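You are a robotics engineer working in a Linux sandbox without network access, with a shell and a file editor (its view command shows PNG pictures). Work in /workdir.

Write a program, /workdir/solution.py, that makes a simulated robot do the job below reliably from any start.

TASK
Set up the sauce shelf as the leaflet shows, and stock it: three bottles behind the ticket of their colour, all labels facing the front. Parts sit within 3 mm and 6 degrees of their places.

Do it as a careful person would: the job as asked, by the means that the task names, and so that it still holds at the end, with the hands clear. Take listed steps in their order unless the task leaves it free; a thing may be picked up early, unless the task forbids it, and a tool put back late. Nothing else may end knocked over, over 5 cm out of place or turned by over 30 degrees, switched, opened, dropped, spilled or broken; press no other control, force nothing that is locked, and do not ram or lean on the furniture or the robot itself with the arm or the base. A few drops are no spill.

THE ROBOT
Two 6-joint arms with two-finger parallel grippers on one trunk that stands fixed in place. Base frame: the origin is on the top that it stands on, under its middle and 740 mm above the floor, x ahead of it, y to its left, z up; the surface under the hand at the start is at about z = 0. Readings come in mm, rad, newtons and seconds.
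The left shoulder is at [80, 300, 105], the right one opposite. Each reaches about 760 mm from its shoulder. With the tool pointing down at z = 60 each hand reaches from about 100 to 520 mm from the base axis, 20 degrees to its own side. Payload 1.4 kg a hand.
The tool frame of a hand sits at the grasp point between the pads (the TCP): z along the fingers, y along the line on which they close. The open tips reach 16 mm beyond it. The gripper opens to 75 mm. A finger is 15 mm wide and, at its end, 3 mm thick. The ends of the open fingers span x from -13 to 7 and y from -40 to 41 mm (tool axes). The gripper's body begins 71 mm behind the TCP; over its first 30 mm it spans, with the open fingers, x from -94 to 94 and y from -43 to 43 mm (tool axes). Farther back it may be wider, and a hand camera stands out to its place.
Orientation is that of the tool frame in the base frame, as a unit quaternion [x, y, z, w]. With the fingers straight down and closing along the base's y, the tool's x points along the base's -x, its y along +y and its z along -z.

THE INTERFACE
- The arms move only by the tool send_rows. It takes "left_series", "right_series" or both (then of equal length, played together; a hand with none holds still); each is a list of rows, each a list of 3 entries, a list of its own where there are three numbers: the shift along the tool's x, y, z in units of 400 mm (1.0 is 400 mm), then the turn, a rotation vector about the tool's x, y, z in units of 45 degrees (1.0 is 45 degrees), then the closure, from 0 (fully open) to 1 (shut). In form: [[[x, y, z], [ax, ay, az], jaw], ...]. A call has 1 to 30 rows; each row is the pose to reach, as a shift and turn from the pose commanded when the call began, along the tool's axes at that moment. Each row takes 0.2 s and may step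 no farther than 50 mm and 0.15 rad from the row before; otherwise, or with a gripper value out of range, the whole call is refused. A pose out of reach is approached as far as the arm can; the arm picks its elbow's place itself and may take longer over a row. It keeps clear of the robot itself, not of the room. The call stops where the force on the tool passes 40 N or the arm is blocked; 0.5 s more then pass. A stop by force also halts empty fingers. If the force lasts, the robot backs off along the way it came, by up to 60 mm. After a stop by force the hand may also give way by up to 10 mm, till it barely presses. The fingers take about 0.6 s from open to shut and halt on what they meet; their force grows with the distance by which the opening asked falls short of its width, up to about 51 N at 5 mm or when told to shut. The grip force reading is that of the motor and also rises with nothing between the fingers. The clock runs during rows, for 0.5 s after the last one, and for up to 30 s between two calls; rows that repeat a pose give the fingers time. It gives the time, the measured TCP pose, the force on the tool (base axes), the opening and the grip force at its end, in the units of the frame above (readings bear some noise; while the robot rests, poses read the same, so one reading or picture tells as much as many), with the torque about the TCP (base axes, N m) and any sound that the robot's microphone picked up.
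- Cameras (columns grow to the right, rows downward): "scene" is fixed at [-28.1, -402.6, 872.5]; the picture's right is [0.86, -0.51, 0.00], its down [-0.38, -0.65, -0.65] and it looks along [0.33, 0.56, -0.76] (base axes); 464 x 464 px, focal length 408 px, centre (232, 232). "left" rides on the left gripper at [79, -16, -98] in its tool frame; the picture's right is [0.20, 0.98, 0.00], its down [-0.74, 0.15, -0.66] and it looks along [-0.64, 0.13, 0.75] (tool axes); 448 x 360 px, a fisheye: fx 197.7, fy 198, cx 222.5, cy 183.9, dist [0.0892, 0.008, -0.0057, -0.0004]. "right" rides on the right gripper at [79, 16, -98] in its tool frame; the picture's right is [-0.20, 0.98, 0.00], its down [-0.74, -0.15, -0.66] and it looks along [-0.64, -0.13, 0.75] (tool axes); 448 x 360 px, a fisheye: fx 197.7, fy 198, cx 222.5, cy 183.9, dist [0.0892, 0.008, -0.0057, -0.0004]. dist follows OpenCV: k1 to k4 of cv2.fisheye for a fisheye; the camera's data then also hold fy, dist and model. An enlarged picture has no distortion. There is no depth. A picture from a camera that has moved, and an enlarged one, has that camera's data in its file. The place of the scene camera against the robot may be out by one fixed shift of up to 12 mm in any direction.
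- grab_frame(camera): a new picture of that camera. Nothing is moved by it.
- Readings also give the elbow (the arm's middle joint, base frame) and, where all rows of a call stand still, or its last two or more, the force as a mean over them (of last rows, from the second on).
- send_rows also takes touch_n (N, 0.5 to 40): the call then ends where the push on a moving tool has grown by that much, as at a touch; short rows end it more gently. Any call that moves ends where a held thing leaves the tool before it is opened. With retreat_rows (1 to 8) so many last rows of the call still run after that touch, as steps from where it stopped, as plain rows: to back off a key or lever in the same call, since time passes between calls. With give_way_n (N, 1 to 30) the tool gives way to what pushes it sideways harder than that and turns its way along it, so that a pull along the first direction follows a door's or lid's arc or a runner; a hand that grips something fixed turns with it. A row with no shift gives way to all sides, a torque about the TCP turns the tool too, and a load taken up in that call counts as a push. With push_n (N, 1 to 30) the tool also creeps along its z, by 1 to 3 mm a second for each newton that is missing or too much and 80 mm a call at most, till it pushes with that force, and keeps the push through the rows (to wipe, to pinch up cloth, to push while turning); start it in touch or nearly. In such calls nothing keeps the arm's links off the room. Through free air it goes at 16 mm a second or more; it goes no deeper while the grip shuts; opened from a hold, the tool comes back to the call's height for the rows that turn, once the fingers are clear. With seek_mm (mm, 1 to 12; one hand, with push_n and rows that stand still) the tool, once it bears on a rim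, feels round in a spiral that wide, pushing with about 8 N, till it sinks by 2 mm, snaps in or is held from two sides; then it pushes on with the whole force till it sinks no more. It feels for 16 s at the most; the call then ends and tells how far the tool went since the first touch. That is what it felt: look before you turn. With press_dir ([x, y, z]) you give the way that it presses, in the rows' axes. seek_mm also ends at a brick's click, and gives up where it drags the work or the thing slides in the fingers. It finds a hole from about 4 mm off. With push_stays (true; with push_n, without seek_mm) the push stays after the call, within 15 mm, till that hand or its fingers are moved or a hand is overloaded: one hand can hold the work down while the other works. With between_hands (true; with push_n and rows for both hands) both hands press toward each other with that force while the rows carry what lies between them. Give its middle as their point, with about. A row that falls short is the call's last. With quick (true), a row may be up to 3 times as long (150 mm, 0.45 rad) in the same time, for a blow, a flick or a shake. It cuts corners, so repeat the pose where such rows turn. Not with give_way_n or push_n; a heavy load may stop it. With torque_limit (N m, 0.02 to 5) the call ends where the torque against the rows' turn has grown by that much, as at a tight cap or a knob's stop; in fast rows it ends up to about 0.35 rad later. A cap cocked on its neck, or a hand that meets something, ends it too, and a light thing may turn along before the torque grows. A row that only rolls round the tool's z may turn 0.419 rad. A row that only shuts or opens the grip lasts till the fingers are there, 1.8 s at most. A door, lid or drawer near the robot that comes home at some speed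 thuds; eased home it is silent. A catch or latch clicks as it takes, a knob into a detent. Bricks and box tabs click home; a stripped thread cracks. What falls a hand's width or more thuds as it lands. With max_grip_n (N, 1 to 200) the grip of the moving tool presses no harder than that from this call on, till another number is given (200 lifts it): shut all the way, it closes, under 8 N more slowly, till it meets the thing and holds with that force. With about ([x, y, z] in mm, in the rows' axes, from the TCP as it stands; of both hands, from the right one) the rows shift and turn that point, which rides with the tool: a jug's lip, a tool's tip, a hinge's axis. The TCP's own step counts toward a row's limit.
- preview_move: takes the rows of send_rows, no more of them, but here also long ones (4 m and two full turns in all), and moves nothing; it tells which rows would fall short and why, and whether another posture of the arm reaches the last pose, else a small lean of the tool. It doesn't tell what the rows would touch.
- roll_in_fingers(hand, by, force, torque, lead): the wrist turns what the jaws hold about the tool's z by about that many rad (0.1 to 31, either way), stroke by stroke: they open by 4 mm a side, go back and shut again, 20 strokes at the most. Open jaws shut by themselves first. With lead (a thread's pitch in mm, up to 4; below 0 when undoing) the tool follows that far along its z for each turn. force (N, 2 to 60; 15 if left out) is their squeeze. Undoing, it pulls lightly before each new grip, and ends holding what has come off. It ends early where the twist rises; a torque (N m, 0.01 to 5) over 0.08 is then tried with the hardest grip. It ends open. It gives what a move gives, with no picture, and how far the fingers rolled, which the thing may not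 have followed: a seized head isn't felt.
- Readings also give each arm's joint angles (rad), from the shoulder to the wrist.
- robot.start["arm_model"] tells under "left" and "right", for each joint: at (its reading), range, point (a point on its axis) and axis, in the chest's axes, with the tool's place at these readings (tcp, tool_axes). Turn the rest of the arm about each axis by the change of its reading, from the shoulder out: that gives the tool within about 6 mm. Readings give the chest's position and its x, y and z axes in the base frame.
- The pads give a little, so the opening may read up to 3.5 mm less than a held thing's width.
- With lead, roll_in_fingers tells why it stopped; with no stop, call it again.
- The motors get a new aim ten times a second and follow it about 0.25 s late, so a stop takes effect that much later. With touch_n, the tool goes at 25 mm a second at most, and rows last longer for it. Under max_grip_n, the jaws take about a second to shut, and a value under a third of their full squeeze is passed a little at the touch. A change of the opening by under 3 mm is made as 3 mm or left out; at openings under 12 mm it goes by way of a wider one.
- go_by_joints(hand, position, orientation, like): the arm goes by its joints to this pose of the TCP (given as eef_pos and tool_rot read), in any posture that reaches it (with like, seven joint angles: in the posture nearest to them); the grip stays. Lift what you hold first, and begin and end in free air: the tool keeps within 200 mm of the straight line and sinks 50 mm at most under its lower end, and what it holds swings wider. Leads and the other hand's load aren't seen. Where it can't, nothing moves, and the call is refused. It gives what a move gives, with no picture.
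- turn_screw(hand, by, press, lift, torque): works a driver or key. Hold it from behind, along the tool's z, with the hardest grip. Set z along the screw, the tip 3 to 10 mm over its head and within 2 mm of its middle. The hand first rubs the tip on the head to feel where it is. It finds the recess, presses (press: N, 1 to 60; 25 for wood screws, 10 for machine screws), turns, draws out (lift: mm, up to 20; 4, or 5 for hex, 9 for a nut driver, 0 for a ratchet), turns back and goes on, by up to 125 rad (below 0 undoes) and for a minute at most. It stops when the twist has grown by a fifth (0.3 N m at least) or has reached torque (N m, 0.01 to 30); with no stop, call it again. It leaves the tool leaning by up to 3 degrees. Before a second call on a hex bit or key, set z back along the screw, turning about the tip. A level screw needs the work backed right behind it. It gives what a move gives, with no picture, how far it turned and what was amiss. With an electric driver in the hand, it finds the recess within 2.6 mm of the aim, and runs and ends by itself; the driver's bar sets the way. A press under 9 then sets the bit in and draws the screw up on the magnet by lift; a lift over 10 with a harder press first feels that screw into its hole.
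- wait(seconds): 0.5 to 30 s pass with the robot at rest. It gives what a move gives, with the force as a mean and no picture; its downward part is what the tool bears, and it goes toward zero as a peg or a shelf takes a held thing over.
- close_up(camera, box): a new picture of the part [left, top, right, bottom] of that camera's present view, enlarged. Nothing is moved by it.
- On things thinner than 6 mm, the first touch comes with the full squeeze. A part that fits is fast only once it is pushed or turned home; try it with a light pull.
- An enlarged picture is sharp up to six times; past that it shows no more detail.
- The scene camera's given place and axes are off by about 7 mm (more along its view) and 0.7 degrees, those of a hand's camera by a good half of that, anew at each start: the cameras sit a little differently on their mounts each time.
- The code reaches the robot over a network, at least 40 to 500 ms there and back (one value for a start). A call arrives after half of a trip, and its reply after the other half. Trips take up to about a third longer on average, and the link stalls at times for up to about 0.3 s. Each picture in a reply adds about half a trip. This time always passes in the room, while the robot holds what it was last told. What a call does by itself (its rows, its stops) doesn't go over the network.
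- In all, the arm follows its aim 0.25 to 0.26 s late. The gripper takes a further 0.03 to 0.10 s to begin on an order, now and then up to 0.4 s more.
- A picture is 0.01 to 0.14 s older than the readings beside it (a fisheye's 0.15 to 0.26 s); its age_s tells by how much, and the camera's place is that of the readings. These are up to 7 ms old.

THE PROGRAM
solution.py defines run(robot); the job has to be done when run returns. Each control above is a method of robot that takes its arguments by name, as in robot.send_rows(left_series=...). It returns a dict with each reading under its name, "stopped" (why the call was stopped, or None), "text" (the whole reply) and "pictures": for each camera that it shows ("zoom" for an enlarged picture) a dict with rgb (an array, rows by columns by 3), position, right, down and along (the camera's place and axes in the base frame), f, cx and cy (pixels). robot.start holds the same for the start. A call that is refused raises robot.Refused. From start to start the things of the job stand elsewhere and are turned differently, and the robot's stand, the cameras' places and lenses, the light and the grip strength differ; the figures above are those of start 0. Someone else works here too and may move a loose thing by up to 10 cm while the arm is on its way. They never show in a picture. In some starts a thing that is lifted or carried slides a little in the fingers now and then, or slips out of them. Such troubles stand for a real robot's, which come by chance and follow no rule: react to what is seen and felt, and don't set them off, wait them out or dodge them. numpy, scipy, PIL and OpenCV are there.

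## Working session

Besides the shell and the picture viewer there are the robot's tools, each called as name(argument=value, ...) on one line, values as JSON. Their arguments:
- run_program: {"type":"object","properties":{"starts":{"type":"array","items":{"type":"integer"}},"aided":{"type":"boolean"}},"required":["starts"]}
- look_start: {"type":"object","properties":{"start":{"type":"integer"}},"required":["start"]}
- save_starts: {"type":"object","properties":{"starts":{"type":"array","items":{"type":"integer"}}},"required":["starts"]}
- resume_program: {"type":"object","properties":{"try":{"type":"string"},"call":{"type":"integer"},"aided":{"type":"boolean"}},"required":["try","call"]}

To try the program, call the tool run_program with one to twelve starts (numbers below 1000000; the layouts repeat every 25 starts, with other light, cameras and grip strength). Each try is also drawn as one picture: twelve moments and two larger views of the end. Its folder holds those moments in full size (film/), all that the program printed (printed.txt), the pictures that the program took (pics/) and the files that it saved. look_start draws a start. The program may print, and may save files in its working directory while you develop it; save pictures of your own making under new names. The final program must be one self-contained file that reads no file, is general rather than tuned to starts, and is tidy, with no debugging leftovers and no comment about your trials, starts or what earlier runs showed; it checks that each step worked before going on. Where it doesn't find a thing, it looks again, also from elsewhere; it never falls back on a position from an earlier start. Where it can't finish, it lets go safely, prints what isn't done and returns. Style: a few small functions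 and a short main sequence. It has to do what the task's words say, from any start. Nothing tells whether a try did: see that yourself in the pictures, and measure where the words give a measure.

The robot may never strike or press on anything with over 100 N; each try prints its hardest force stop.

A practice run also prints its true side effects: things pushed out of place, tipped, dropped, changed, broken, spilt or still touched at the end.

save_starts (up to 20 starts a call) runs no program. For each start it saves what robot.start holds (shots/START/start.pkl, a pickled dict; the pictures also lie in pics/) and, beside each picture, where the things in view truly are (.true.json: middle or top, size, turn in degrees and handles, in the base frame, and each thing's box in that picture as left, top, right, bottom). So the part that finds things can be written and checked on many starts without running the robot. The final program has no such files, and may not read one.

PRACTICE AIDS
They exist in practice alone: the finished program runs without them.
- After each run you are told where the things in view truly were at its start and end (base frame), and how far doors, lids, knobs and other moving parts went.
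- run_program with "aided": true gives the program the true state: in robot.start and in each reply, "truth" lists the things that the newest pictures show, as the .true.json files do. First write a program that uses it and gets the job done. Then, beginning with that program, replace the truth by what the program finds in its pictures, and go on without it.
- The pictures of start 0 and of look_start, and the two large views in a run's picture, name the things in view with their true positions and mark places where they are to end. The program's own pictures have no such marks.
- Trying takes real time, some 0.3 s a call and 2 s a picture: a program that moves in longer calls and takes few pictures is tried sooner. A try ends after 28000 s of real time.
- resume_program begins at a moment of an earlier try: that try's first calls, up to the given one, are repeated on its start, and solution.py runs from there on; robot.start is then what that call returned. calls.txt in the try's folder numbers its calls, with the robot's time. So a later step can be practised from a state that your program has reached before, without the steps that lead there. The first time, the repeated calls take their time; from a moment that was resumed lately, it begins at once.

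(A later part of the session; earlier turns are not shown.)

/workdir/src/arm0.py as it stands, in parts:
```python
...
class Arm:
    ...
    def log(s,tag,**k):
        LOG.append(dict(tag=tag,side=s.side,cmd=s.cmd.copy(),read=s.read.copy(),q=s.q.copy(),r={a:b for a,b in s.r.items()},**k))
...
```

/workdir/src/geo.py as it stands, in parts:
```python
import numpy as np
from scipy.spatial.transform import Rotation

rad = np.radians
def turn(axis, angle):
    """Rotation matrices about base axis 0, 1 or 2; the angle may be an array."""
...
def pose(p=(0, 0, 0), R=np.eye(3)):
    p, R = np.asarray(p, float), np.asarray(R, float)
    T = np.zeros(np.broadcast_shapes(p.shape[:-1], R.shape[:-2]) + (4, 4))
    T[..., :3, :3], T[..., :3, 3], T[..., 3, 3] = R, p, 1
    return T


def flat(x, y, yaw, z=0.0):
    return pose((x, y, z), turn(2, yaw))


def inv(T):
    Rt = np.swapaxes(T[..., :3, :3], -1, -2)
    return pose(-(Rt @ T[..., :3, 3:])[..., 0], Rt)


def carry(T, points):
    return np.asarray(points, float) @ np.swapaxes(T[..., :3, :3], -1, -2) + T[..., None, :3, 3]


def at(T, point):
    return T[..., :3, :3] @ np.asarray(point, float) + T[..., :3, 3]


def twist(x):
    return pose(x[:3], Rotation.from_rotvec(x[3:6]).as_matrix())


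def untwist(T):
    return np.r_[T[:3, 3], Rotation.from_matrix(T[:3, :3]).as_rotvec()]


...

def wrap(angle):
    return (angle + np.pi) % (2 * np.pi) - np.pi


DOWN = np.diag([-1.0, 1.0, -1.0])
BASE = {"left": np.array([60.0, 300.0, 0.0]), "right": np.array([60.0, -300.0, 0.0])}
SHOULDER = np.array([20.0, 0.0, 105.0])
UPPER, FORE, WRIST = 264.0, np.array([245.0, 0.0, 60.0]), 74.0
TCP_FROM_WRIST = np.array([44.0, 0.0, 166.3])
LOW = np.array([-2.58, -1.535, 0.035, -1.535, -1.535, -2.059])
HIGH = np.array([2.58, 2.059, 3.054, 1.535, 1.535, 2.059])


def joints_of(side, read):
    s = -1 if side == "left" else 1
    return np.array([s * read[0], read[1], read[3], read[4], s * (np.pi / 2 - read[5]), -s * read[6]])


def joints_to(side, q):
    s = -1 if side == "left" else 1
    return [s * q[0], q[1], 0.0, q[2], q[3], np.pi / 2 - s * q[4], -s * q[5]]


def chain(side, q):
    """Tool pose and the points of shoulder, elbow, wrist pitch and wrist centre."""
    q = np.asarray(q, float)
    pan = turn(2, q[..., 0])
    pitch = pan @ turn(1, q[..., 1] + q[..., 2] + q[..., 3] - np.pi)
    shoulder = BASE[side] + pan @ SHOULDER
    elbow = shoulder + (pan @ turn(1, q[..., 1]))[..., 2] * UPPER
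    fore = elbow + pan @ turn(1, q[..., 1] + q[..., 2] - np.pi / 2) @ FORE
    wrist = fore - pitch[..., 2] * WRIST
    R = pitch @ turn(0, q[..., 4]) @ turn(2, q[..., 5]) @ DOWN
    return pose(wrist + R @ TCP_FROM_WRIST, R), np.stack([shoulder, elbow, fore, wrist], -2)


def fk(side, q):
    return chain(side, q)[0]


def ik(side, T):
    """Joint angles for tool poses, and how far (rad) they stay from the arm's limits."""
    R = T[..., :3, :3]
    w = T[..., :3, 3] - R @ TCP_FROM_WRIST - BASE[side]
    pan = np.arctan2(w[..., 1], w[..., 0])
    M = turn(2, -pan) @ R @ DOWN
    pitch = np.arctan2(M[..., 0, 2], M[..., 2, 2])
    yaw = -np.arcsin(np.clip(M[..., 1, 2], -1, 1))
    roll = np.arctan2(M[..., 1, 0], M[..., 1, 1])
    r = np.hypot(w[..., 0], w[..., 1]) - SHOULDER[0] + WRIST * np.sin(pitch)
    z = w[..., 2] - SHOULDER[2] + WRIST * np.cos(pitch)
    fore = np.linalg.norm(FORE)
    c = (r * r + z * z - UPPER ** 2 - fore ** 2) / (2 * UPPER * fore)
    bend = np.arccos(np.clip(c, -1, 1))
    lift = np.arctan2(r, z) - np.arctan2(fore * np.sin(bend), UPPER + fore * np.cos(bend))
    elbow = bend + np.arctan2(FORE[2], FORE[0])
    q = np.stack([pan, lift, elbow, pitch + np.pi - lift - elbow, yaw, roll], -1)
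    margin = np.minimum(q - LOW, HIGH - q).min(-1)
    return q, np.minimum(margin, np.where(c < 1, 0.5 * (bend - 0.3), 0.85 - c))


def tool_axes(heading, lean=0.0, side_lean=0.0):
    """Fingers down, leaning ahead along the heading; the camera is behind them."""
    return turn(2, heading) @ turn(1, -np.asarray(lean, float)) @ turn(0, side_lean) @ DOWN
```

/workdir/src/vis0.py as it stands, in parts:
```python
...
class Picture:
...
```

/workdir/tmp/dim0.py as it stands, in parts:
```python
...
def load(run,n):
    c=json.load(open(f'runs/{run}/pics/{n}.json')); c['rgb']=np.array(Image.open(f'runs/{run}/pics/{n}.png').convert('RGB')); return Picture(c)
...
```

View /workdir/tmp/a.png

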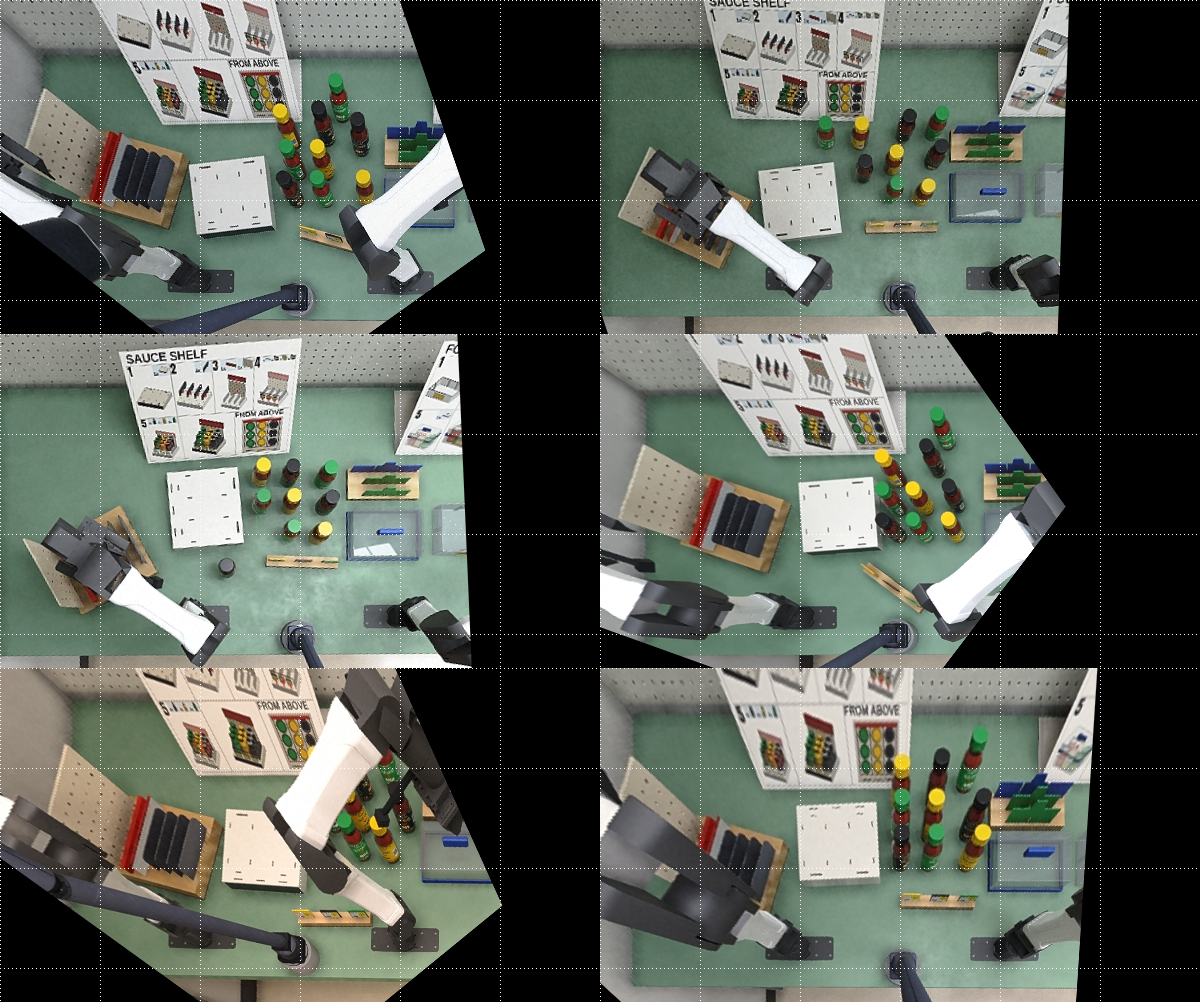

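View /workdir/tmp/b.png

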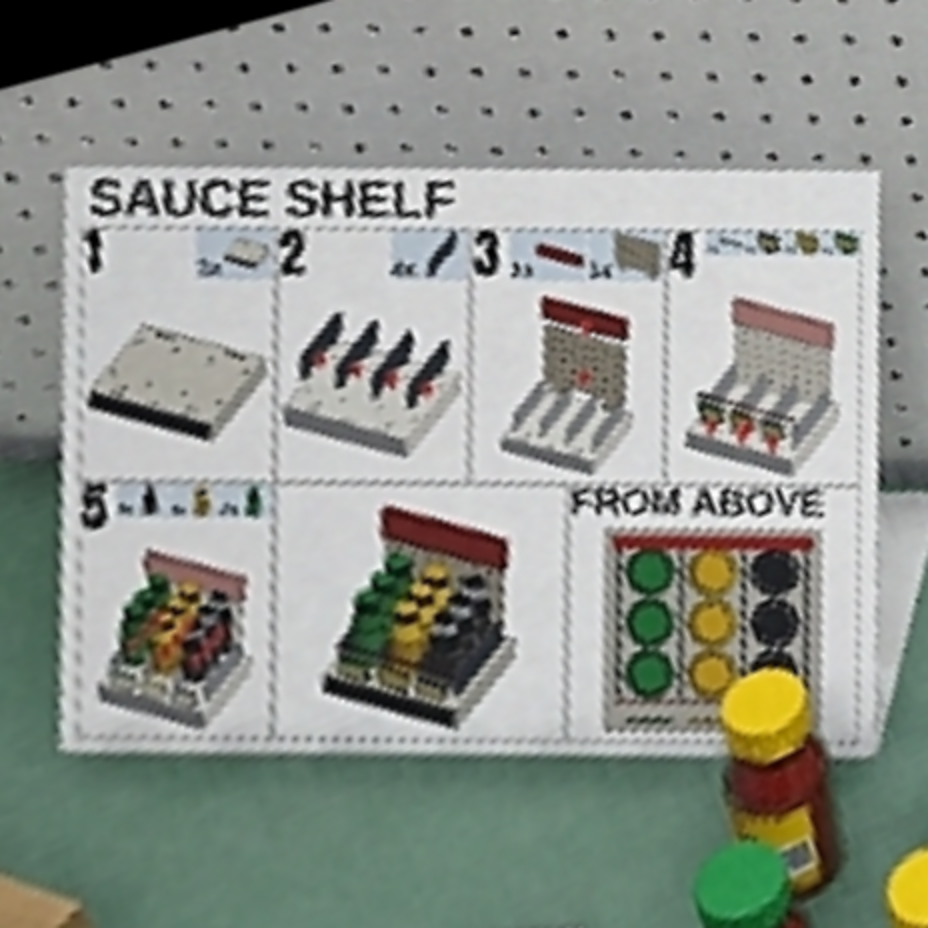

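```bash
cd /workdir && cat > tmp/s3.py <<'E'
import pickle,sys,json
sys.path.insert(0,'tmp'); sys.path.insert(0,'src'); from mont import *; from vis0 import *
np.set_printoptions(precision=2,suppress=True,linewidth=200)
def table(rgb):
    L=np.log(rgb.astype(np.float32)+4); a=L[...,1]-L[...,0]; b=L[...,1]-L[...,2]
    m=(a>.08)&(a<.55)&(b>.03)&(b<.45)&(rgb[...,1]>50); return np.median(rgb[m],0),m.mean()
S={}
for i in range(25):
    s=pickle.load(open(f'shots/{i}/start.pkl','rb')); p=Picture(s['pictures']['scene']); t,fr=table(p.rgb)
    th=json.load(open(f'shots/{i}/pics/000_scene.true.json'))['things']
    out=[]
    for c in('left','right'): u,f2=table(s['pictures'][c]['rgb']); out+=[u,round(f2,2)]
    print(i,t,round(fr,2),*out)
    for n,k in(('shelf deck',18),('mild sauce bottle',59),('medium sauce bottle',59)):
        for x in th:
            if x['name']==n:
                uv=p.see(np.array(x['centre'])+[0,0,k]).round().astype(int)
                if 2<uv.min() and uv.max()<460: S.setdefault(n,[]).append(np.median(p.rgb[uv[1]-1:uv[1]+2,uv[0]-1:uv[0]+2].reshape(-1,3),0)/t)
for n in S: print(n,np.percentile(S[n],[20,50,80],axis=0).tolist())
E
python3 tmp/s3.py
```

```text
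0 [106. 125. 102.] 0.21 [76. 91. 67.] 0.16 [ 91. 102.  77.] 0.18
1 [ 85. 110.  95.] 0.31 [67. 84. 68.] 0.2 [71. 94. 80.] 0.26
2 [ 93. 119. 102.] 0.26 [69. 90. 70.] 0.19 [ 93. 121. 104.] 0.28
3 [115. 141. 124.] 0.3 [ 96. 121. 100.] 0.21 [133. 158. 140.] 0.27
4 [ 93. 123. 107.] 0.22 [58. 79. 64.] 0.13 [ 80. 106.  89.] 0.33
5 [125. 143. 110.] 0.34 [ 84. 107.  80.] 0.24 [118. 137. 104.] 0.23
6 [ 81. 105.  92.] 0.34 [70. 95. 77.] 0.14 [ 98. 117. 101.] 0.32
7 [130. 164. 146.] 0.21 [ 97. 118. 102.] 0.22 [124. 147. 132.] 0.28
8 [123. 144. 113.] 0.26 [78. 98. 75.] 0.18 [136. 161. 134.] 0.32
9 [129. 147. 117.] 0.25 [83. 98. 76.] 0.18 [ 89. 103.  92.] 0.35
10 [107. 129. 106.] 0.33 [119. 136. 107.] 0.3 [118. 138. 112.] 0.24
11 [ 91. 122. 106.] 0.24 [62. 83. 68.] 0.32 [ 85. 115.  95.] 0.31
12 [110. 140. 123.] 0.28 [77. 98. 82.] 0.37 [ 94. 120. 103.] 0.26
13 [111. 137. 120.] 0.29 [ 77. 102.  88.] 0.18 [ 92. 115. 103.] 0.21
14 [134. 155. 124.] 0.31 [118. 140. 108.] 0.14 [134. 154. 132.] 0.25
15 [119. 144. 126.] 0.21 [ 77. 103.  91.] 0.19 [ 91. 119. 110.] 0.24
16 [ 91. 110.  91.] 0.25 [80. 95. 72.] 0.19 [102. 124. 102.] 0.34
17 [121. 149. 129.] 0.3 [62. 85. 71.] 0.19 [125. 154. 136.] 0.27
18 [119. 142. 121.] 0.28 [ 94. 114.  98.] 0.32 [ 98. 120. 105.] 0.24
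19 [ 96. 118. 100.] 0.28 [62. 79. 65.] 0.16 [ 90. 115.  99.] 0.25
20 [104. 133. 118.] 0.3 [ 99. 125. 109.] 0.42 [ 88. 113. 104.] 0.3
21 [136. 163. 140.] 0.3 [ 81. 102.  88.] 0.18 [ 94. 117. 102.] 0.24
22 [ 94. 119. 102.] 0.29 [ 86. 111.  88.] 0.28 [125. 145. 129.] 0.39
23 [ 99. 127. 110.] 0.35 [67. 88. 70.] 0.18 [102. 124. 105.] 0.35
24 [115. 139. 118.] 0.22 [ 78. 102.  82.] 0.18 [ 92. 111.  91.] 0.24
shelf deck [[1.8671641791044777, 1.5404301075268818, 1.7175410277105192], [2.0, 1.5985915492957747, 1.81], [2.0680504908835906, 1.686160081053698, 1.8912011539470235]]
mild sauce bottle [[0.40622019489944017, 0.8937832770903638, 0.5869034406215317], [0.47058823529411764, 1.0923829833770777, 0.6680790960451977], [0.6553535353535354, 1.1614545454545453, 0.7638728750923873]]
medium sauce bottle [[1.6974462365591398, 1.1004065040650406, 0.23559322033898306], [2.0654205607476634, 1.4722222222222223, 0.3412698412698413], [2.2424975024975025, 1.550077519379845, 0.6404490828589501]]
```

```bash
cd /workdir && mkdir -p old && cp src/geo.py old/ && mv src/arm0.py src/vis0.py src/exp0.py old/ && python3 - <<'E'
s=open('src/geo.py').read()
s=s.replace('''    """Tool pose and the points of shoulder, elbow, wrist pitch and wrist centre."""''','''    """Tool pose and the points of shoulder, elbow, wrist pitch, wrist centre and wrist motor."""''')
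s=s.replace('''    return pose(wrist + R @ TCP_FROM_WRIST, R), np.stack([shoulder, elbow, fore, wrist], -2)''','''    points = np.stack([shoulder, elbow, fore, wrist, wrist + 68 * pitch[..., 0]], -2)
    return pose(wrist + R @ TCP_FROM_WRIST, R), points''')
s=s.replace("import numpy as np\n","import itertools\nfrom collections import namedtuple\n\nimport cv2\nimport numpy as np\n")
s=s.replace('''def wrap(angle):
    return (angle + np.pi) % (2 * np.pi) - np.pi
''','''def wrap(angle):
    return (angle + np.pi) % (2 * np.pi) - np.pi


def norm(v):
    return np.sqrt(np.einsum("...i,...i", v, v))


def ramp(value, zero, one):
    return np.clip((value - zero) / (one - zero), 0, 1)


def raised(T, height):
    return pose((0, 0, height)) @ T


def small_steps(T, others, size):
    """Twists, in the axes of T and per unit of size, to poses that are very near T."""
    D = inv(T) @ others
    return np.vstack([D[:, :3, 3].T, D[:, 2, 1], D[:, 0, 2], D[:, 1, 0]]) / size


def adjoint(T):
    """Turns a twist in the axes of T into one in the axes that T is given in."""
    out = np.zeros((6, 6))
    out[:3, :3] = out[3:, 3:] = T[:3, :3]
    out[:3, 3:] = np.cross(T[:3, 3], T[:3, :3].T).T
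    return out
''')
s=s.replace('''def ik(side, T):''','''def jacobian(side, q):
    """Twist of the tool, in its own axes, per radian of each joint."""
    return small_steps(fk(side, q), fk(side, q + 1e-5 * np.eye(6)), 1e-5)


def ik(side, T):''')
s=s.replace("def tool_axes(heading, lean=0.0, side_lean=0.0):","def tool_axes(heading, lean):").replace(" @ turn(0, side_lean) @ DOWN"," @ DOWN")
open('src/geo.py','w').write(s)
E
cat > src/shapes.py <<'E'
from geo import *

# A shape has boxes (middle, half size, corner radius) that fill it, samples of its edges
# (point, direction, two face normals, kind) and spots (point, colour, weight) of known colour.
Shape = namedtuple("Shape", "name boxes edges spots")
SHARP, SMOOTH, RIM = 0, 1, 2
WHITE, WOOD, RED, DARK, GREEN, YELLOW, BENCH, HOLE = range(8)
UP = np.array([0.0, 0.0, 1.0])


def box(low, high, radius=0.0):
    return [*np.add(low, high) / 2, *np.subtract(high, low) / 2, radius]


def spots(colour, weight, xs, ys, zs):
    points = list(itertools.product(xs, ys, zs))
    return [[*p, colour, weight / len(points)] for p in points]


def edge(a, b, n1, n2, kind, step):
    length = norm(b - a)
    count = max(1, round(length / step))
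    return [[*(a + (b - a) * (i + 0.5) / count), *(b - a) / length, *n1, *n2, kind] for i in range(count)]


def prism(corners, low, high, step, axes=np.eye(3)):
    """Edges of an anticlockwise outline that is drawn out along the third of the axes."""
    points, along = np.asarray(corners, float) @ axes[:2], axes[2]
    sides = np.roll(points, -1, 0) - points
    normals = np.cross(sides / norm(sides)[:, None], along)
    rows = []
    for a, side, n, before in zip(points, sides, normals, np.roll(normals, 1, 0)):
        rows += edge(a + low * along, a + side + low * along, n, -along, SHARP, step)
        rows += edge(a + high * along, a + side + high * along, n, along, SHARP, step)
        if np.cross(before, n) @ along > 0:
            kind = SMOOTH if before @ n > 0.8 else SHARP
            rows += edge(a + low * along, a + high * along, before, n, kind, min(step, (high - low) / 2))
    return rows


def rectangle(x0, y0, x1, y1):
    return [(x0, y0), (x1, y0), (x1, y1), (x0, y1)]


def arc(x, y, radius, angles):
    return [(x + radius * np.cos(a), y + radius * np.sin(a)) for a in rad(angles)]


def slotted(name, x, y0, y1, top, slots, colours):
    """A block with slots (x, y, length, width) in its top."""
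    edges = prism(rectangle(-x, y0, x, y1), 0, top, 9)
    for sx, sy, length, width in slots:
        rim = np.c_[rectangle(sx - length / 2, sy - width / 2, sx + length / 2, sy + width / 2), [top] * 4]
        for a, b in zip(rim, np.roll(rim, -1, 0)):
            edges += edge(a, b, UP, np.cross(b - a, UP) / norm(b - a), RIM, max(3.5, norm(b - a) / 10))
    return Shape(name, np.array([box((-x, y0, 0), (x, y1, top))]), np.array(edges), np.array(colours))


UPRIGHT = np.array([[1.0, 0, 0], [0, 0, 1], [0, -1, 0]])


def plate(name, half, thick, height, tabs, tab_half, tab, colours, corner=0.0, rail=0.0):
    """An upright plate; its origin is in the middle of the edge that it rests on."""
    foot = [(x + dx * tab_half, -dz * tab) for x in tabs for dx, dz in ((-1, 0), (-1, 1), (1, 1), (1, 0))]
    top = [(half, height - rail), (-half, height - rail)]
    if corner:
        top = arc(half - corner, height - corner, corner, [0, 22, 45, 68, 90])
        top += [(-x, z) for x, z in top[::-1]]
    edges = prism([(-half, 0)] + foot + [(half, 0)] + top, -thick / 2, thick / 2, min(6, half / 8), UPRIGHT)
    edges = [e for e in edges if (e[2] > 3 - tab or not tab) and not (rail and e[2] >= height - rail)]
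    if rail:
        edges += prism(rectangle(-half, height - rail, half, height), -2, 2, 6, UPRIGHT)
    boxes = [box((-half, -thick / 2, 0), (half, thick / 2, height))]
    boxes += [box((x - tab_half, -thick / 2, -tab), (x + tab_half, thick / 2, 0)) for x in tabs]
    return Shape(name, np.array(boxes), np.array(edges), np.array(colours))


def ticket(name, colour):
    colours = spots(colour, 1, (-18, -6, 6, 18), [0], [31]) + spots(WHITE, 0.5, (-17, -11), [-1.5], [20, 24])
    return plate(name + " ticket", 24, 3, 32, [0], 12, 14, colours)


def bottle(name, colour):
    around = np.arange(0, 360, 12)
    body = [e for e in prism(arc(0, 0, 25, around), 6, 72, 6) if e[12] == SMOOTH]
    edges = body + prism(arc(0, 0, CAP_RADIUS, around), 100, 118, 4.5)
    colours = spots(colour, 1, (-11, 0, 11), (-11, 0, 11), [118]) + spots(RED, 0.3, [0], [0], (70, 78))
    colours += [[x, y, 118, colour, -0.08] for x, y in arc(0, 0, 30, np.arange(0, 360, 30))]
    boxes = [box((-25, -25, 0), (25, 25, 90), 25), box((-21.5, -21.5, 90), (21.5, 21.5, 118), 21.5)]
    return Shape(name + " bottle", np.array(boxes), np.array(edges), np.array(colours))


def leaflet():
    slope = pose(R=turn(0, -LEAFLET_LEAN))
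    edges = prism(rectangle(-210, 0, 210, 297), -1, 1, 15, UPRIGHT @ slope[:3, :3].T)
    printed = spots(WHITE, 1, np.linspace(-200, 200, 9), [0], (10, 135, 288))
    printed += spots(WHITE, 0.5, (-200, -100, 48, 200), [0], (40, 100, 170))
    printed += spots(GREEN, 0.2, [92], [0], (45, 70, 95)) + spots(YELLOW, 0.2, [124], [0], (45, 70, 95))
    colours = [[*at(slope, s[:3]), *s[3:]] for s in printed]
    colours += spots(WHITE, -1, np.linspace(-200, 200, 9), [-14], [0])
    colours += spots(BENCH, 0.3, (-228, 228), (5, 25), [0])
    steps = np.linspace(0, 297, 11)[:, None] * slope[:3, 2]
    boxes = [box((-212, a[1], 0), (212, 200, b[2])) for a, b in zip(steps, steps[1:])]
    return Shape("leaflet", np.array(boxes), np.array(edges), np.array(colours))


CAP_RADIUS, LEAFLET_LEAN = 21.3, rad(35)
DECK_TOP, RACK_TOP, HOLDER_TOP, POCKET = 36.0, 33.0, 21.0, 25.0
LANES = {"green": -64.0, "yellow": 0.0, "black": 64.0}
HUES = {"green": GREEN, "yellow": YELLOW, "black": DARK}
DIVIDER_X, DIVIDER_Y, BOARD_Y, FENCE_Y, TICKET_Y = (-96.0, -32.0, 32.0, 96.0), 7.5, 88.7, -73.0, -92.3
ROWS_Y = (59.5, 7.5, -44.5)
IN_RACK = {"divider": (-112.0, -78.0, -44.0, -10.0), "fence": 24.5, "header": 65.5, "board": 109.5}
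IN_HOLDER = (-78.0, 0.0, 78.0)

DECK_SLOTS = ([(x, DIVIDER_Y + y, 4, 15) for x in DIVIDER_X for y in (-50, 50)]
              + [(x, y, *size) for x in (-64, 64) for y, size in ((BOARD_Y, (33, 6)), (FENCE_Y, (17, 4)))]
              + [(x, TICKET_Y, 25, 4) for x in LANES.values()])
DECK = slotted("deck", 110, -102.5, 102.5, DECK_TOP, DECK_SLOTS,
               spots(WHITE, 1, (-103, -50, 0, 50, 103), (-82, -20, 30, 96), [DECK_TOP])
               + spots(WHITE, -0.4, (-124, 124), (-80, -30, 30, 80), [DECK_TOP])
               + spots(WHITE, -0.4, (-90, -30, 30, 90), (-116, 116), [DECK_TOP])
               + [[x, y, DECK_TOP, HOLE, 0.06] for x, y, _, _ in DECK_SLOTS])
RACK = slotted("rack", 110, -126, 125, RACK_TOP,
               [(x, y, 15, 4) for x in (-50, 50) for y in IN_RACK["divider"]]
               + [(x, IN_RACK[part], *size) for x in (-64, 64) for part, size in (("fence", (17, 4)), ("board", (33, 6)))]
               + [(0, IN_RACK["header"], 205, 13)],
               spots(WOOD, 1, (-102, 102), (-118, -80, -40, 0, 88, 118), [RACK_TOP])
               + spots(WOOD, 0.3, (-50, 0, 50), [-120], [RACK_TOP])
               + spots(WOOD, -0.5, (-135, 135), (-110, -50, 10, 70), [16])
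               + spots(WOOD, -0.3, (-80, 0, 80), [-150], [16]))
HOLDER = slotted("ticket holder", 113, -16, 16, HOLDER_TOP, [(x, 0, 25, 4) for x in IN_HOLDER],
                 spots(WOOD, 1, (-107, -45, -33, 33, 45, 107), (-9, 0, 9), [HOLDER_TOP])
                 + spots(BENCH, 0.6, (-100, -39, 39, 100), (-40, 40), [10])
                 + spots(BENCH, 0.3, (-130, 130), [0], [10]))
DIVIDER = plate("divider", 76, 3, 44, (-50, 50), 7, 14, spots(DARK, 0.2, (-65, -30, 0, 30, 65), [0], (15, 35)), corner=10)
FENCE = plate("fence", 100, 3, 38, (-64, 64), 8, 14, spots(RED, 0.2, (-90, -45, 0, 45, 90), [0], [36]), rail=5)
BOARD = plate("board", 97, 5, 148, (-64, 64), 16, 26, spots(BENCH, -0.3, (-85, 0, 85), [0], (60, 135)))
HEADER = plate("header", 102, 12, 50, [], 0, 0, spots(RED, 0.5, (-92, -45, 0, 45, 92), [0], [48]))
TICKETS = {name: ticket(name, colour) for name, colour in HUES.items()}
BOTTLES = {name: bottle(name, colour) for name, colour in HUES.items()}
LEAFLET = leaflet()
E
cat > src/belief.py <<'E'
from shapes import *


def spread(mm, degrees):
    return np.r_[np.broadcast_to(mm, 3), rad(np.broadcast_to(degrees, 3))]


class Belief:
    """One Kalman filter for all that is uncertain: joint errors, camera mounts and the things' poses."""

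    def __init__(self):
        self.x, self.P = np.zeros(0), np.zeros((0, 0))

    def add(self, sigma):
        part = slice(len(self.x), len(self.x) + len(sigma))
        self.x, self.P = np.pad(self.x, (0, len(sigma))), np.pad(self.P, (0, len(sigma)))
        self.fade(part, 0.0, sigma)
        return part

    def fade(self, part, keep, sigma):
        """Keeps this share of what is known of a part, and adds new doubt."""
        self.x[part] *= keep
        self.P[part] *= keep
        self.P[:, part] *= keep
        self.P[part, part] += np.diag(np.square(sigma))

    def between(self, viewer, thing):
        """The thing's pose in the viewer's frame, and its twist per unit of the state."""
        T = thing.T
        return inv(viewer.T) @ T, adjoint(inv(T)) @ (thing.screws() - viewer.screws())

    def update(self, viewer, thing, C, H, b):
        """Takes in a measurement: information H and gradient b of the pose near C."""
        start = self.x.copy()
        for _ in range(3):
            now, A = self.between(viewer, thing)
            off = untwist(inv(C) @ now) + A @ (start - self.x)
            gain = self.P @ A.T @ np.linalg.inv(np.eye(6) + H @ A @ self.P @ A.T)
            self.x = start + gain @ (b - H @ off)
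        self.P = self.P - gain @ H @ A @ self.P
        self.P = (self.P + self.P.T) / 2


class Frame:
    """A pose on a parent frame (None is the bench), with a correction kept in the belief."""

    def __init__(self, belief, parent, local, sigma, shape=None):
        self.belief, self.shape, self.part = belief, shape, belief.add(sigma)
        self.parent, self.local = parent, local

    def put(self, parent, local, sigma):
        self.parent, self.local = parent, local
        self.belief.fade(self.part, 0.0, sigma)

    def doubt(self, sigma):
        self.put(self.parent, self.on_parent, sigma)

    @property
    def on_parent(self):
        return self.local @ twist(self.belief.x[self.part])

    @property
    def T(self):
        return self.parent.T @ self.on_parent if self.parent else self.on_parent

    def screws(self):
        S = self.parent.screws() if self.parent else np.zeros((6, len(self.belief.x)))
        S[:, self.part] = adjoint(self.T)
        S[:3, self.part][:, :3] = (self.parent.T @ self.local if self.parent else self.local)[:3, :3]
        return S

    def rides_on(self, other):
        return self is other or (isinstance(self.parent, Frame) and self.parent.rides_on(other)) or self.parent is other
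E
cat > src/sight.py <<'E'
from belief import *

BENCH_COLOUR = np.array([0.5, 0.625, 0.55])


class Picture:
    """A picture with its lens; T is the best estimate of where it was taken from."""

    def __init__(self, data, camera):
        self.rgb, self.camera, self.T = np.asarray(data["rgb"]), camera, camera.T
        self.f = np.array([data["f"], data.get("fy", data["f"])])
        self.centre = np.array([data["cx"], data["cy"]]) - 0.5
        self.dist = data.get("dist")
        self.clear = np.ones(self.rgb.shape[:2], np.uint8)
        if self.dist is not None:
            self.clear = cv2.circle(self.clear * 0, tuple(int(v) for v in self.centre), 226, 1, -1)
        self.clear[:2] = self.clear[-2:] = self.clear[:, :2] = self.clear[:, -2:] = 0

    def project(self, P):
        """Pixels of points in the camera's frame."""
        if self.dist is None:
            return np.clip(P[..., :2] / np.maximum(P[..., 2:], 1e-3) * self.f + self.centre, -9000, 9000)
        r = norm(P[..., :2]) + 1e-9
        angle = np.minimum(np.arctan2(r, P[..., 2]), 1.5)
        scale = angle * np.polyval([*self.dist[::-1], 1], angle * angle) / r
        return P[..., :2] * scale[..., None] * self.f + self.centre

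    def see(self, points):
        return self.project((points - self.T[:3, 3]) @ self.T[:3, :3])

    def mask(self, centres, radii):
        """Marks the hull of some spheres as hidden."""
        corners = np.array(list(itertools.product((-0.65, 0.65), repeat=3)))
        P = carry(inv(self.T), (centres[:, None] + radii[:, None, None] * corners).reshape(-1, 3))
        if (P[:, 2] > 15).any():
            hull = cv2.convexHull(self.project(P[P[:, 2] > 15]).astype(np.int32))
            cv2.fillConvexPoly(self.clear, hull, 0)

    def shows(self, uv):
        return sample(self.clear, uv, cv2.INTER_NEAREST) > 0

    def balanced(self):
        """Colours in which the deck is white, judged by the green of the bench."""
        rgb = cv2.GaussianBlur(self.rgb.astype(np.float32), (0, 0), 0.6)
        r, g, b = np.moveaxis(rgb + 4, 2, 0)
        bench = (g > 1.08 * r) & (g < 1.7 * r) & (g > 1.03 * b) & (g < 1.55 * b) & (g > 55)
        if bench.mean() > 0.08:
            self.camera.white = np.percentile(rgb[bench], 60, axis=0) / BENCH_COLOUR
        return rgb / self.camera.white.astype(np.float32)

    def colours(self):
        """How well each pixel fits each of the colours that spots can have."""
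        r, g, b = np.moveaxis(self.balanced() + 0.04, 2, 0)
        red, blue, top = np.log(r / g), np.log(b / g), np.maximum(np.maximum(r, g), b)
        plain = ramp(red, -0.16, -0.1) * ramp(red, 0.22, 0.14) * ramp(blue, -0.3, -0.18)
        around = cv2.morphologyEx(g, cv2.MORPH_CLOSE, np.ones((9, 9)))
        return [plain * ramp(g, 0.55, 0.7),
                ramp(red, 0.1, 0.18) * ramp(red, 0.65, 0.5) * ramp(blue, -0.15, -0.25) * ramp(blue, -1.0, -0.8),
                ramp(red, 0.45, 0.7),
                ramp(top, 0.55, 0.4) * ramp(abs(red), 0.35, 0.2) * ramp(abs(blue), 0.5, 0.3),
                ramp(red, -0.42, -0.6),
                ramp(blue, -0.7, -1.0) * ramp(red, 0.5, 0.35) * ramp(red, -0.3, -0.15),
                ramp(red, -0.08, -0.14) * ramp(red, -0.5, -0.38) * ramp(g, 0.22, 0.32),
                ramp(around - g, 0.05, 0.3) * ramp(around, 0.65, 0.8)]


def sample(image, uv, how=cv2.INTER_LINEAR):
    """Values of an image at an array of pixels."""
    rows = uv.reshape(-1 if uv.ndim > 2 else 1, uv.shape[-2], 2).astype(np.float32)
    if not rows.size:
        return np.zeros(uv.shape[:-1] + image.shape[2:])
    return cv2.remap(image, rows, None, how).reshape(uv.shape[:-1] + image.shape[2:])


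def behind(points, eye, T, boxes, margin):
    """Which points are hidden from the eye by boxes at pose T."""
    a = carry(inv(T), points)
    d = at(inv(T), eye) - a
    a = (a + d * (1.5 / norm(d))[:, None])[:, None] - boxes[:, :3]
    half = boxes[:, 3:6] + [margin, margin, min(margin, 0.0)] - np.outer(boxes[:, 6], [0.1, 0.1, 0])
    with np.errstate(divide="ignore", invalid="ignore"):
        t1, t2 = (-half - a) / d[:, None], (half - a) / d[:, None]
    enter, leave = np.minimum(t1, t2).max(2), np.maximum(t1, t2).min(2)
    return ((enter < leave) & (leave > 0) & (enter < 1)).any(1)


def in_view(picture, thing, C, points, others):
    """Which of a thing's points show in the picture, were it at C in the camera's frame."""
    seen = picture.shows(picture.project(carry(C, points)))
    eye = inv(C)[:3, 3]
    for other, T in others:
        if other is not thing or not other.shape.boxes[0, 6]:
            seen[seen] = ~behind(points[seen], eye, T, other.shape.boxes, -0.4 if other is thing else 1.0)
    return seen


def edges_in_view(picture, thing, C, others):
    E = thing.shape.edges
    to_eye = inv(C)[:3, 3] - E[:, :3]
    to_eye /= norm(to_eye)[:, None]
    first, second = (E[:, 6:9] * to_eye).sum(1), (E[:, 9:12] * to_eye).sum(1)
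    drawn = np.choose(E[:, 12].astype(int), [(first > 0) | (second > 0), first * second < 0, first > 0.2])
    E = E[drawn & (abs((E[:, 3:6] * to_eye).sum(1)) < 0.97)]
    return E[in_view(picture, thing, C, E[:, :3], others)]


def pixel_motion(picture, C, points):
    """Pixels of a thing's points, and how they move with its twist."""
    P = carry(C, points)
    uv = picture.project(P)
    shift = (picture.project(P[:, None] + 0.05 * C[:3, :3].T) - uv[:, None]).swapaxes(1, 2) / 0.05
    return uv, np.concatenate([shift, np.cross(points[:, None], shift)], 2)


def steps_across(picture, C, E, doubt):
    """For each edge sample, the colour steps near it: offsets, weights and their bright sides."""
    uv, motion = pixel_motion(picture, C, E[:, :3])
    along = (motion[:, :, :3] @ E[:, 3:6, None])[..., 0]
    along /= norm(along)[:, None] + 1e-9
    across = along[:, ::-1] * [-1, 1]
    across *= np.sign(np.einsum("ni,nij,nj->n", across, motion[:, :, :3], E[:, 9:12]) + 1e-9)[:, None]
    J = np.einsum("ni,nij->nj", across, motion)
    reach = np.clip(3 * norm(J @ doubt), 2.0, 16.0)
    s = np.arange(-np.ceil(reach.max()) - 1.25, np.ceil(reach.max()) + 1.3, 0.5)
    line = uv[:, None] + s[:, None] * across[:, None]
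    profile = np.log(sum(sample(picture.smooth, line + k * along[:, None]) for k in (-1, 0, 1)) / 3 + 20)
    step, s = profile[:, 3:] - profile[:, :-3], (s[3:] + s[:-3]) / 2
    bright = step.mean(2)
    size = np.sqrt(bright ** 2 + 3 * step.var(2))
    size = np.where(E[:, 12:] == RIM, np.maximum(bright, 0), size)
    a, b, c = size[:, :-2], size[:, 1:-1], size[:, 2:]
    offset = s[1:-1] + 0.25 * (a - c) / np.minimum(a - 2 * b + c, -1e-6)
    peak = (b >= a) & (b > c) & (abs(s[1:-1]) < reach[:, None]) & picture.shows(line[:, 2:-3])
    weight = peak * ramp(b, 0.02, 0.12) * (0.6 + 0.4 * ramp(b, 0.1, 0.5))
    best = np.argsort(-weight, 1)[:, :4 if reach.max() > 4 else 2]
    return J, *(np.take_along_axis(v, best, 1) for v in (offset * peak, weight, np.sign(bright[:, 1:-1])))


def root(covariance):
    values, vectors = np.linalg.eigh(covariance)
    return vectors * np.sqrt(np.maximum(values, 0))


def nearest_steps(predicted, offset, weight, width):
    """Gives each sample to the colour steps near its predicted offset: their weight and mean."""
    share = weight * np.exp(-0.5 * ((offset - predicted[..., None]) / width) ** 2)
    return share.max(-1), (share ** 2 * offset).sum(-1) / ((share ** 2).sum(-1) + 1e-12)


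def best_shift(J, offset, weight, rng):
    """The shift, in units of its doubt, that lays the most samples on colour steps."""
    wide, trust = np.percentile(norm(J), 70), min(1.0, 50 / len(J))
    z = np.zeros((1, 6))
    if wide > 0.7:
        z = np.vstack([z, 1.2 * rng.standard_normal((int(min(900, 120 * wide ** 2)), 6))])
    for width, keep in zip(np.geomspace(max(wide / 2.5, 0.9), 0.55, 6), (40, 20, 12, 8, 4, 1)):
        w, s = nearest_steps(z @ J.T, offset, weight, width)
        best = np.argsort(0.3 * (z * z).sum(1) - trust * w.sum(1))[:keep]
        w, s = w[best] * trust / width ** 2, s[best]
        z = np.linalg.solve((J.T * w[:, None]) @ J + np.eye(6), ((w * s) @ J)[..., None])[..., 0]
    return z[0]


Match = namedtuple("Match", "C H b count share")


def match_edges(picture, thing, C, doubt, others, rng):
    """Fits a thing's edges to the picture, starting at C; doubt is a root of its covariance."""
    E = edges_in_view(picture, thing, C, others)
    if len(E) < 8:
        return Match(C, None, None, 0, 0.0)
    for _ in range(3):
        J, offset, weight, _ = steps_across(picture, C, E, doubt)
        C = C @ twist(doubt @ best_shift(J @ doubt, offset, weight, rng))
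        wide = np.percentile(norm(J @ doubt), 70)
        doubt = doubt * min(1.0, max(0.35, 0.7 / wide))
        if wide < 1.0:
            break
    E = edges_in_view(picture, thing, C, others)
    if len(E) < 8:
        return Match(C, None, None, 0, 0.0)
    J, offset, weight, bright = steps_across(picture, C, E, np.zeros((6, 6)))
    mm = norm(J[:, :3])
    w, s = nearest_steps(np.zeros(len(E)), offset, weight, np.hypot(0.6, 0.25 * mm)[:, None])
    share = (w > 0.25).mean()
    w = w * min(1.0, 50 / len(E)) / (0.35 ** 2 + (0.15 * mm) ** 2)
    J = np.c_[J, np.take_along_axis(bright, abs(offset - s[:, None]).argmin(1)[:, None], 1)]
    H, b = (J.T * w) @ J, J.T @ (w * s)
    glare = H[:6, 6] / (H[6, 6] + 0.25 ** -2)
    return Match(C, H[:6, :6] - np.outer(glare, H[6, :6]), b[:6] - glare * b[6], len(E), share)


def colour_score(maps, S, uv):
    return sum(sample(maps[int(c)], uv[..., S[:, 3] == c, :]) @ S[S[:, 3] == c, 4] for c in set(S[:, 3]))


def match_colours(picture, S, C, doubt, rng):
    """Narrows a wide doubt down by the colour spots S; returns the new pose and doubt."""
    maps = [m * picture.clear for m in picture.colours()]
    z, scatter = np.zeros(6), 1.3 * np.eye(6)
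    for _ in range(7):
        uv, motion = pixel_motion(picture, C @ twist(doubt @ z), S[:, :3])
        blur = max(0.8, 0.2 * np.median(norm(motion @ doubt @ scatter)))
        blurred = {c: cv2.GaussianBlur(maps[int(c)], (0, 0), blur) for c in set(S[:, 3])}
        tries = rng.standard_normal((1500, 6)) @ scatter.T
        score = colour_score(blurred, S, uv + (tries @ (motion @ doubt).reshape(-1, 6).T).reshape(1500, -1, 2))
        best = tries[np.argsort(0.006 * ((z + tries) ** 2).sum(1) - score / abs(S[:, 4]).sum() * 2)[:60]]
        z, scatter = z + best.mean(0), root(np.cov(best.T) + 0.15 * scatter @ scatter.T)
    wide = np.median(norm(motion @ doubt))
    return C @ twist(doubt @ z), doubt * min(1.0, 3.0 / wide)


def score_map(pictures, S, middle, span, yaws, cell):
    """How well the spots S fit the pictures at each yaw and each place of a square of the bench."""
    pad = int(norm(S[:, :2]).max() / cell) + 1
    size = int(2 * span / cell) + 1
    axis = (np.arange(size + 2 * pad) - pad) * cell - span
    grid = np.stack(np.meshgrid(middle[0] + axis, middle[1] + axis, [0.0], indexing="ij"), -1)[:, :, 0]
    levels = np.round(S[:, 2] / 6) * 6
    layers = {key: 0.0 for key in zip(levels, S[:, 3])}
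    cover = {level: 0.4 for level in levels}
    for picture in pictures:
        maps = picture.colours()
        for level in cover:
            points = (grid + [0, 0, level]).astype(np.float32)
            uv, rays = picture.see(points), points - picture.T[:3, 3]
            seen = picture.shows(uv) * ramp(-rays[..., 2] / norm(rays), 0.15, 0.5)
            cover[level] = cover[level] + seen
            for colour in set(S[levels == level, 3]):
                layers[level, colour] = layers[level, colour] + seen * sample(maps[int(colour)], uv)
    layers = {key: cv2.GaussianBlur(np.float32(layer / cover[key[0]]), (0, 0), 0.7) for key, layer in layers.items()}
    scores = np.zeros((len(yaws), size, size), np.float32)
    for score, yaw in zip(scores, yaws):
        shifts = np.round(carry(flat(0, 0, yaw), S[:, :3])[:, :2] / cell).astype(int) + pad
        for (i, j), level, spot in zip(shifts, levels, S):
            score += np.float32(spot[4]) * layers[level, spot[3]][i:i + size, j:j + size]
    return scores / S[S[:, 4] > 0, 4].sum(), grid[pad:-pad, pad:-pad]


def likely_places(pictures, S, middle, span, yaws, cell, count=1, apart=45.0):
    """The best places for a thing with the spots S, as (score, pose)."""
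    scores, grid = score_map(pictures, S, middle, span, yaws, cell)
    best, found = scores.max(0), []
    for _ in range(count):
        i, j = np.unravel_index(best.argmax(), best.shape)
        found.append((best[i, j], flat(*grid[i, j, :2], yaws[scores[:, i, j].argmax()])))
        best[norm(grid - grid[i, j]) < apart] = -9
    return found
E
sed -i 's/        self.dist = data.get("dist")/        self.dist = data.get("dist")\n        self.smooth = cv2.GaussianBlur(self.rgb.astype(np.float32), (0, 0), 0.5)/' src/sight.py
python3 -c "
import sys; sys.path.insert(0,'src')
from sight import *
for s in (DECK,RACK,HOLDER,DIVIDER,FENCE,BOARD,HEADER,TICKETS['green'],BOTTLES['green'],LEAFLET): print(s.name,s.edges.shape,s.spots.shape)
"
```

```text
deck (400, 13) (51, 5)
rack (400, 13) (26, 5)
ticket holder (172, 13) (28, 5)
divider (164, 13) (10, 5)
fence (246, 13) (5, 5)
board (248, 13) (6, 5)
header (176, 13) (5, 5)
green ticket (116, 13) (8, 5)
green bottle (510, 13) (23, 5)
leaflet (200, 13) (58, 5)
```

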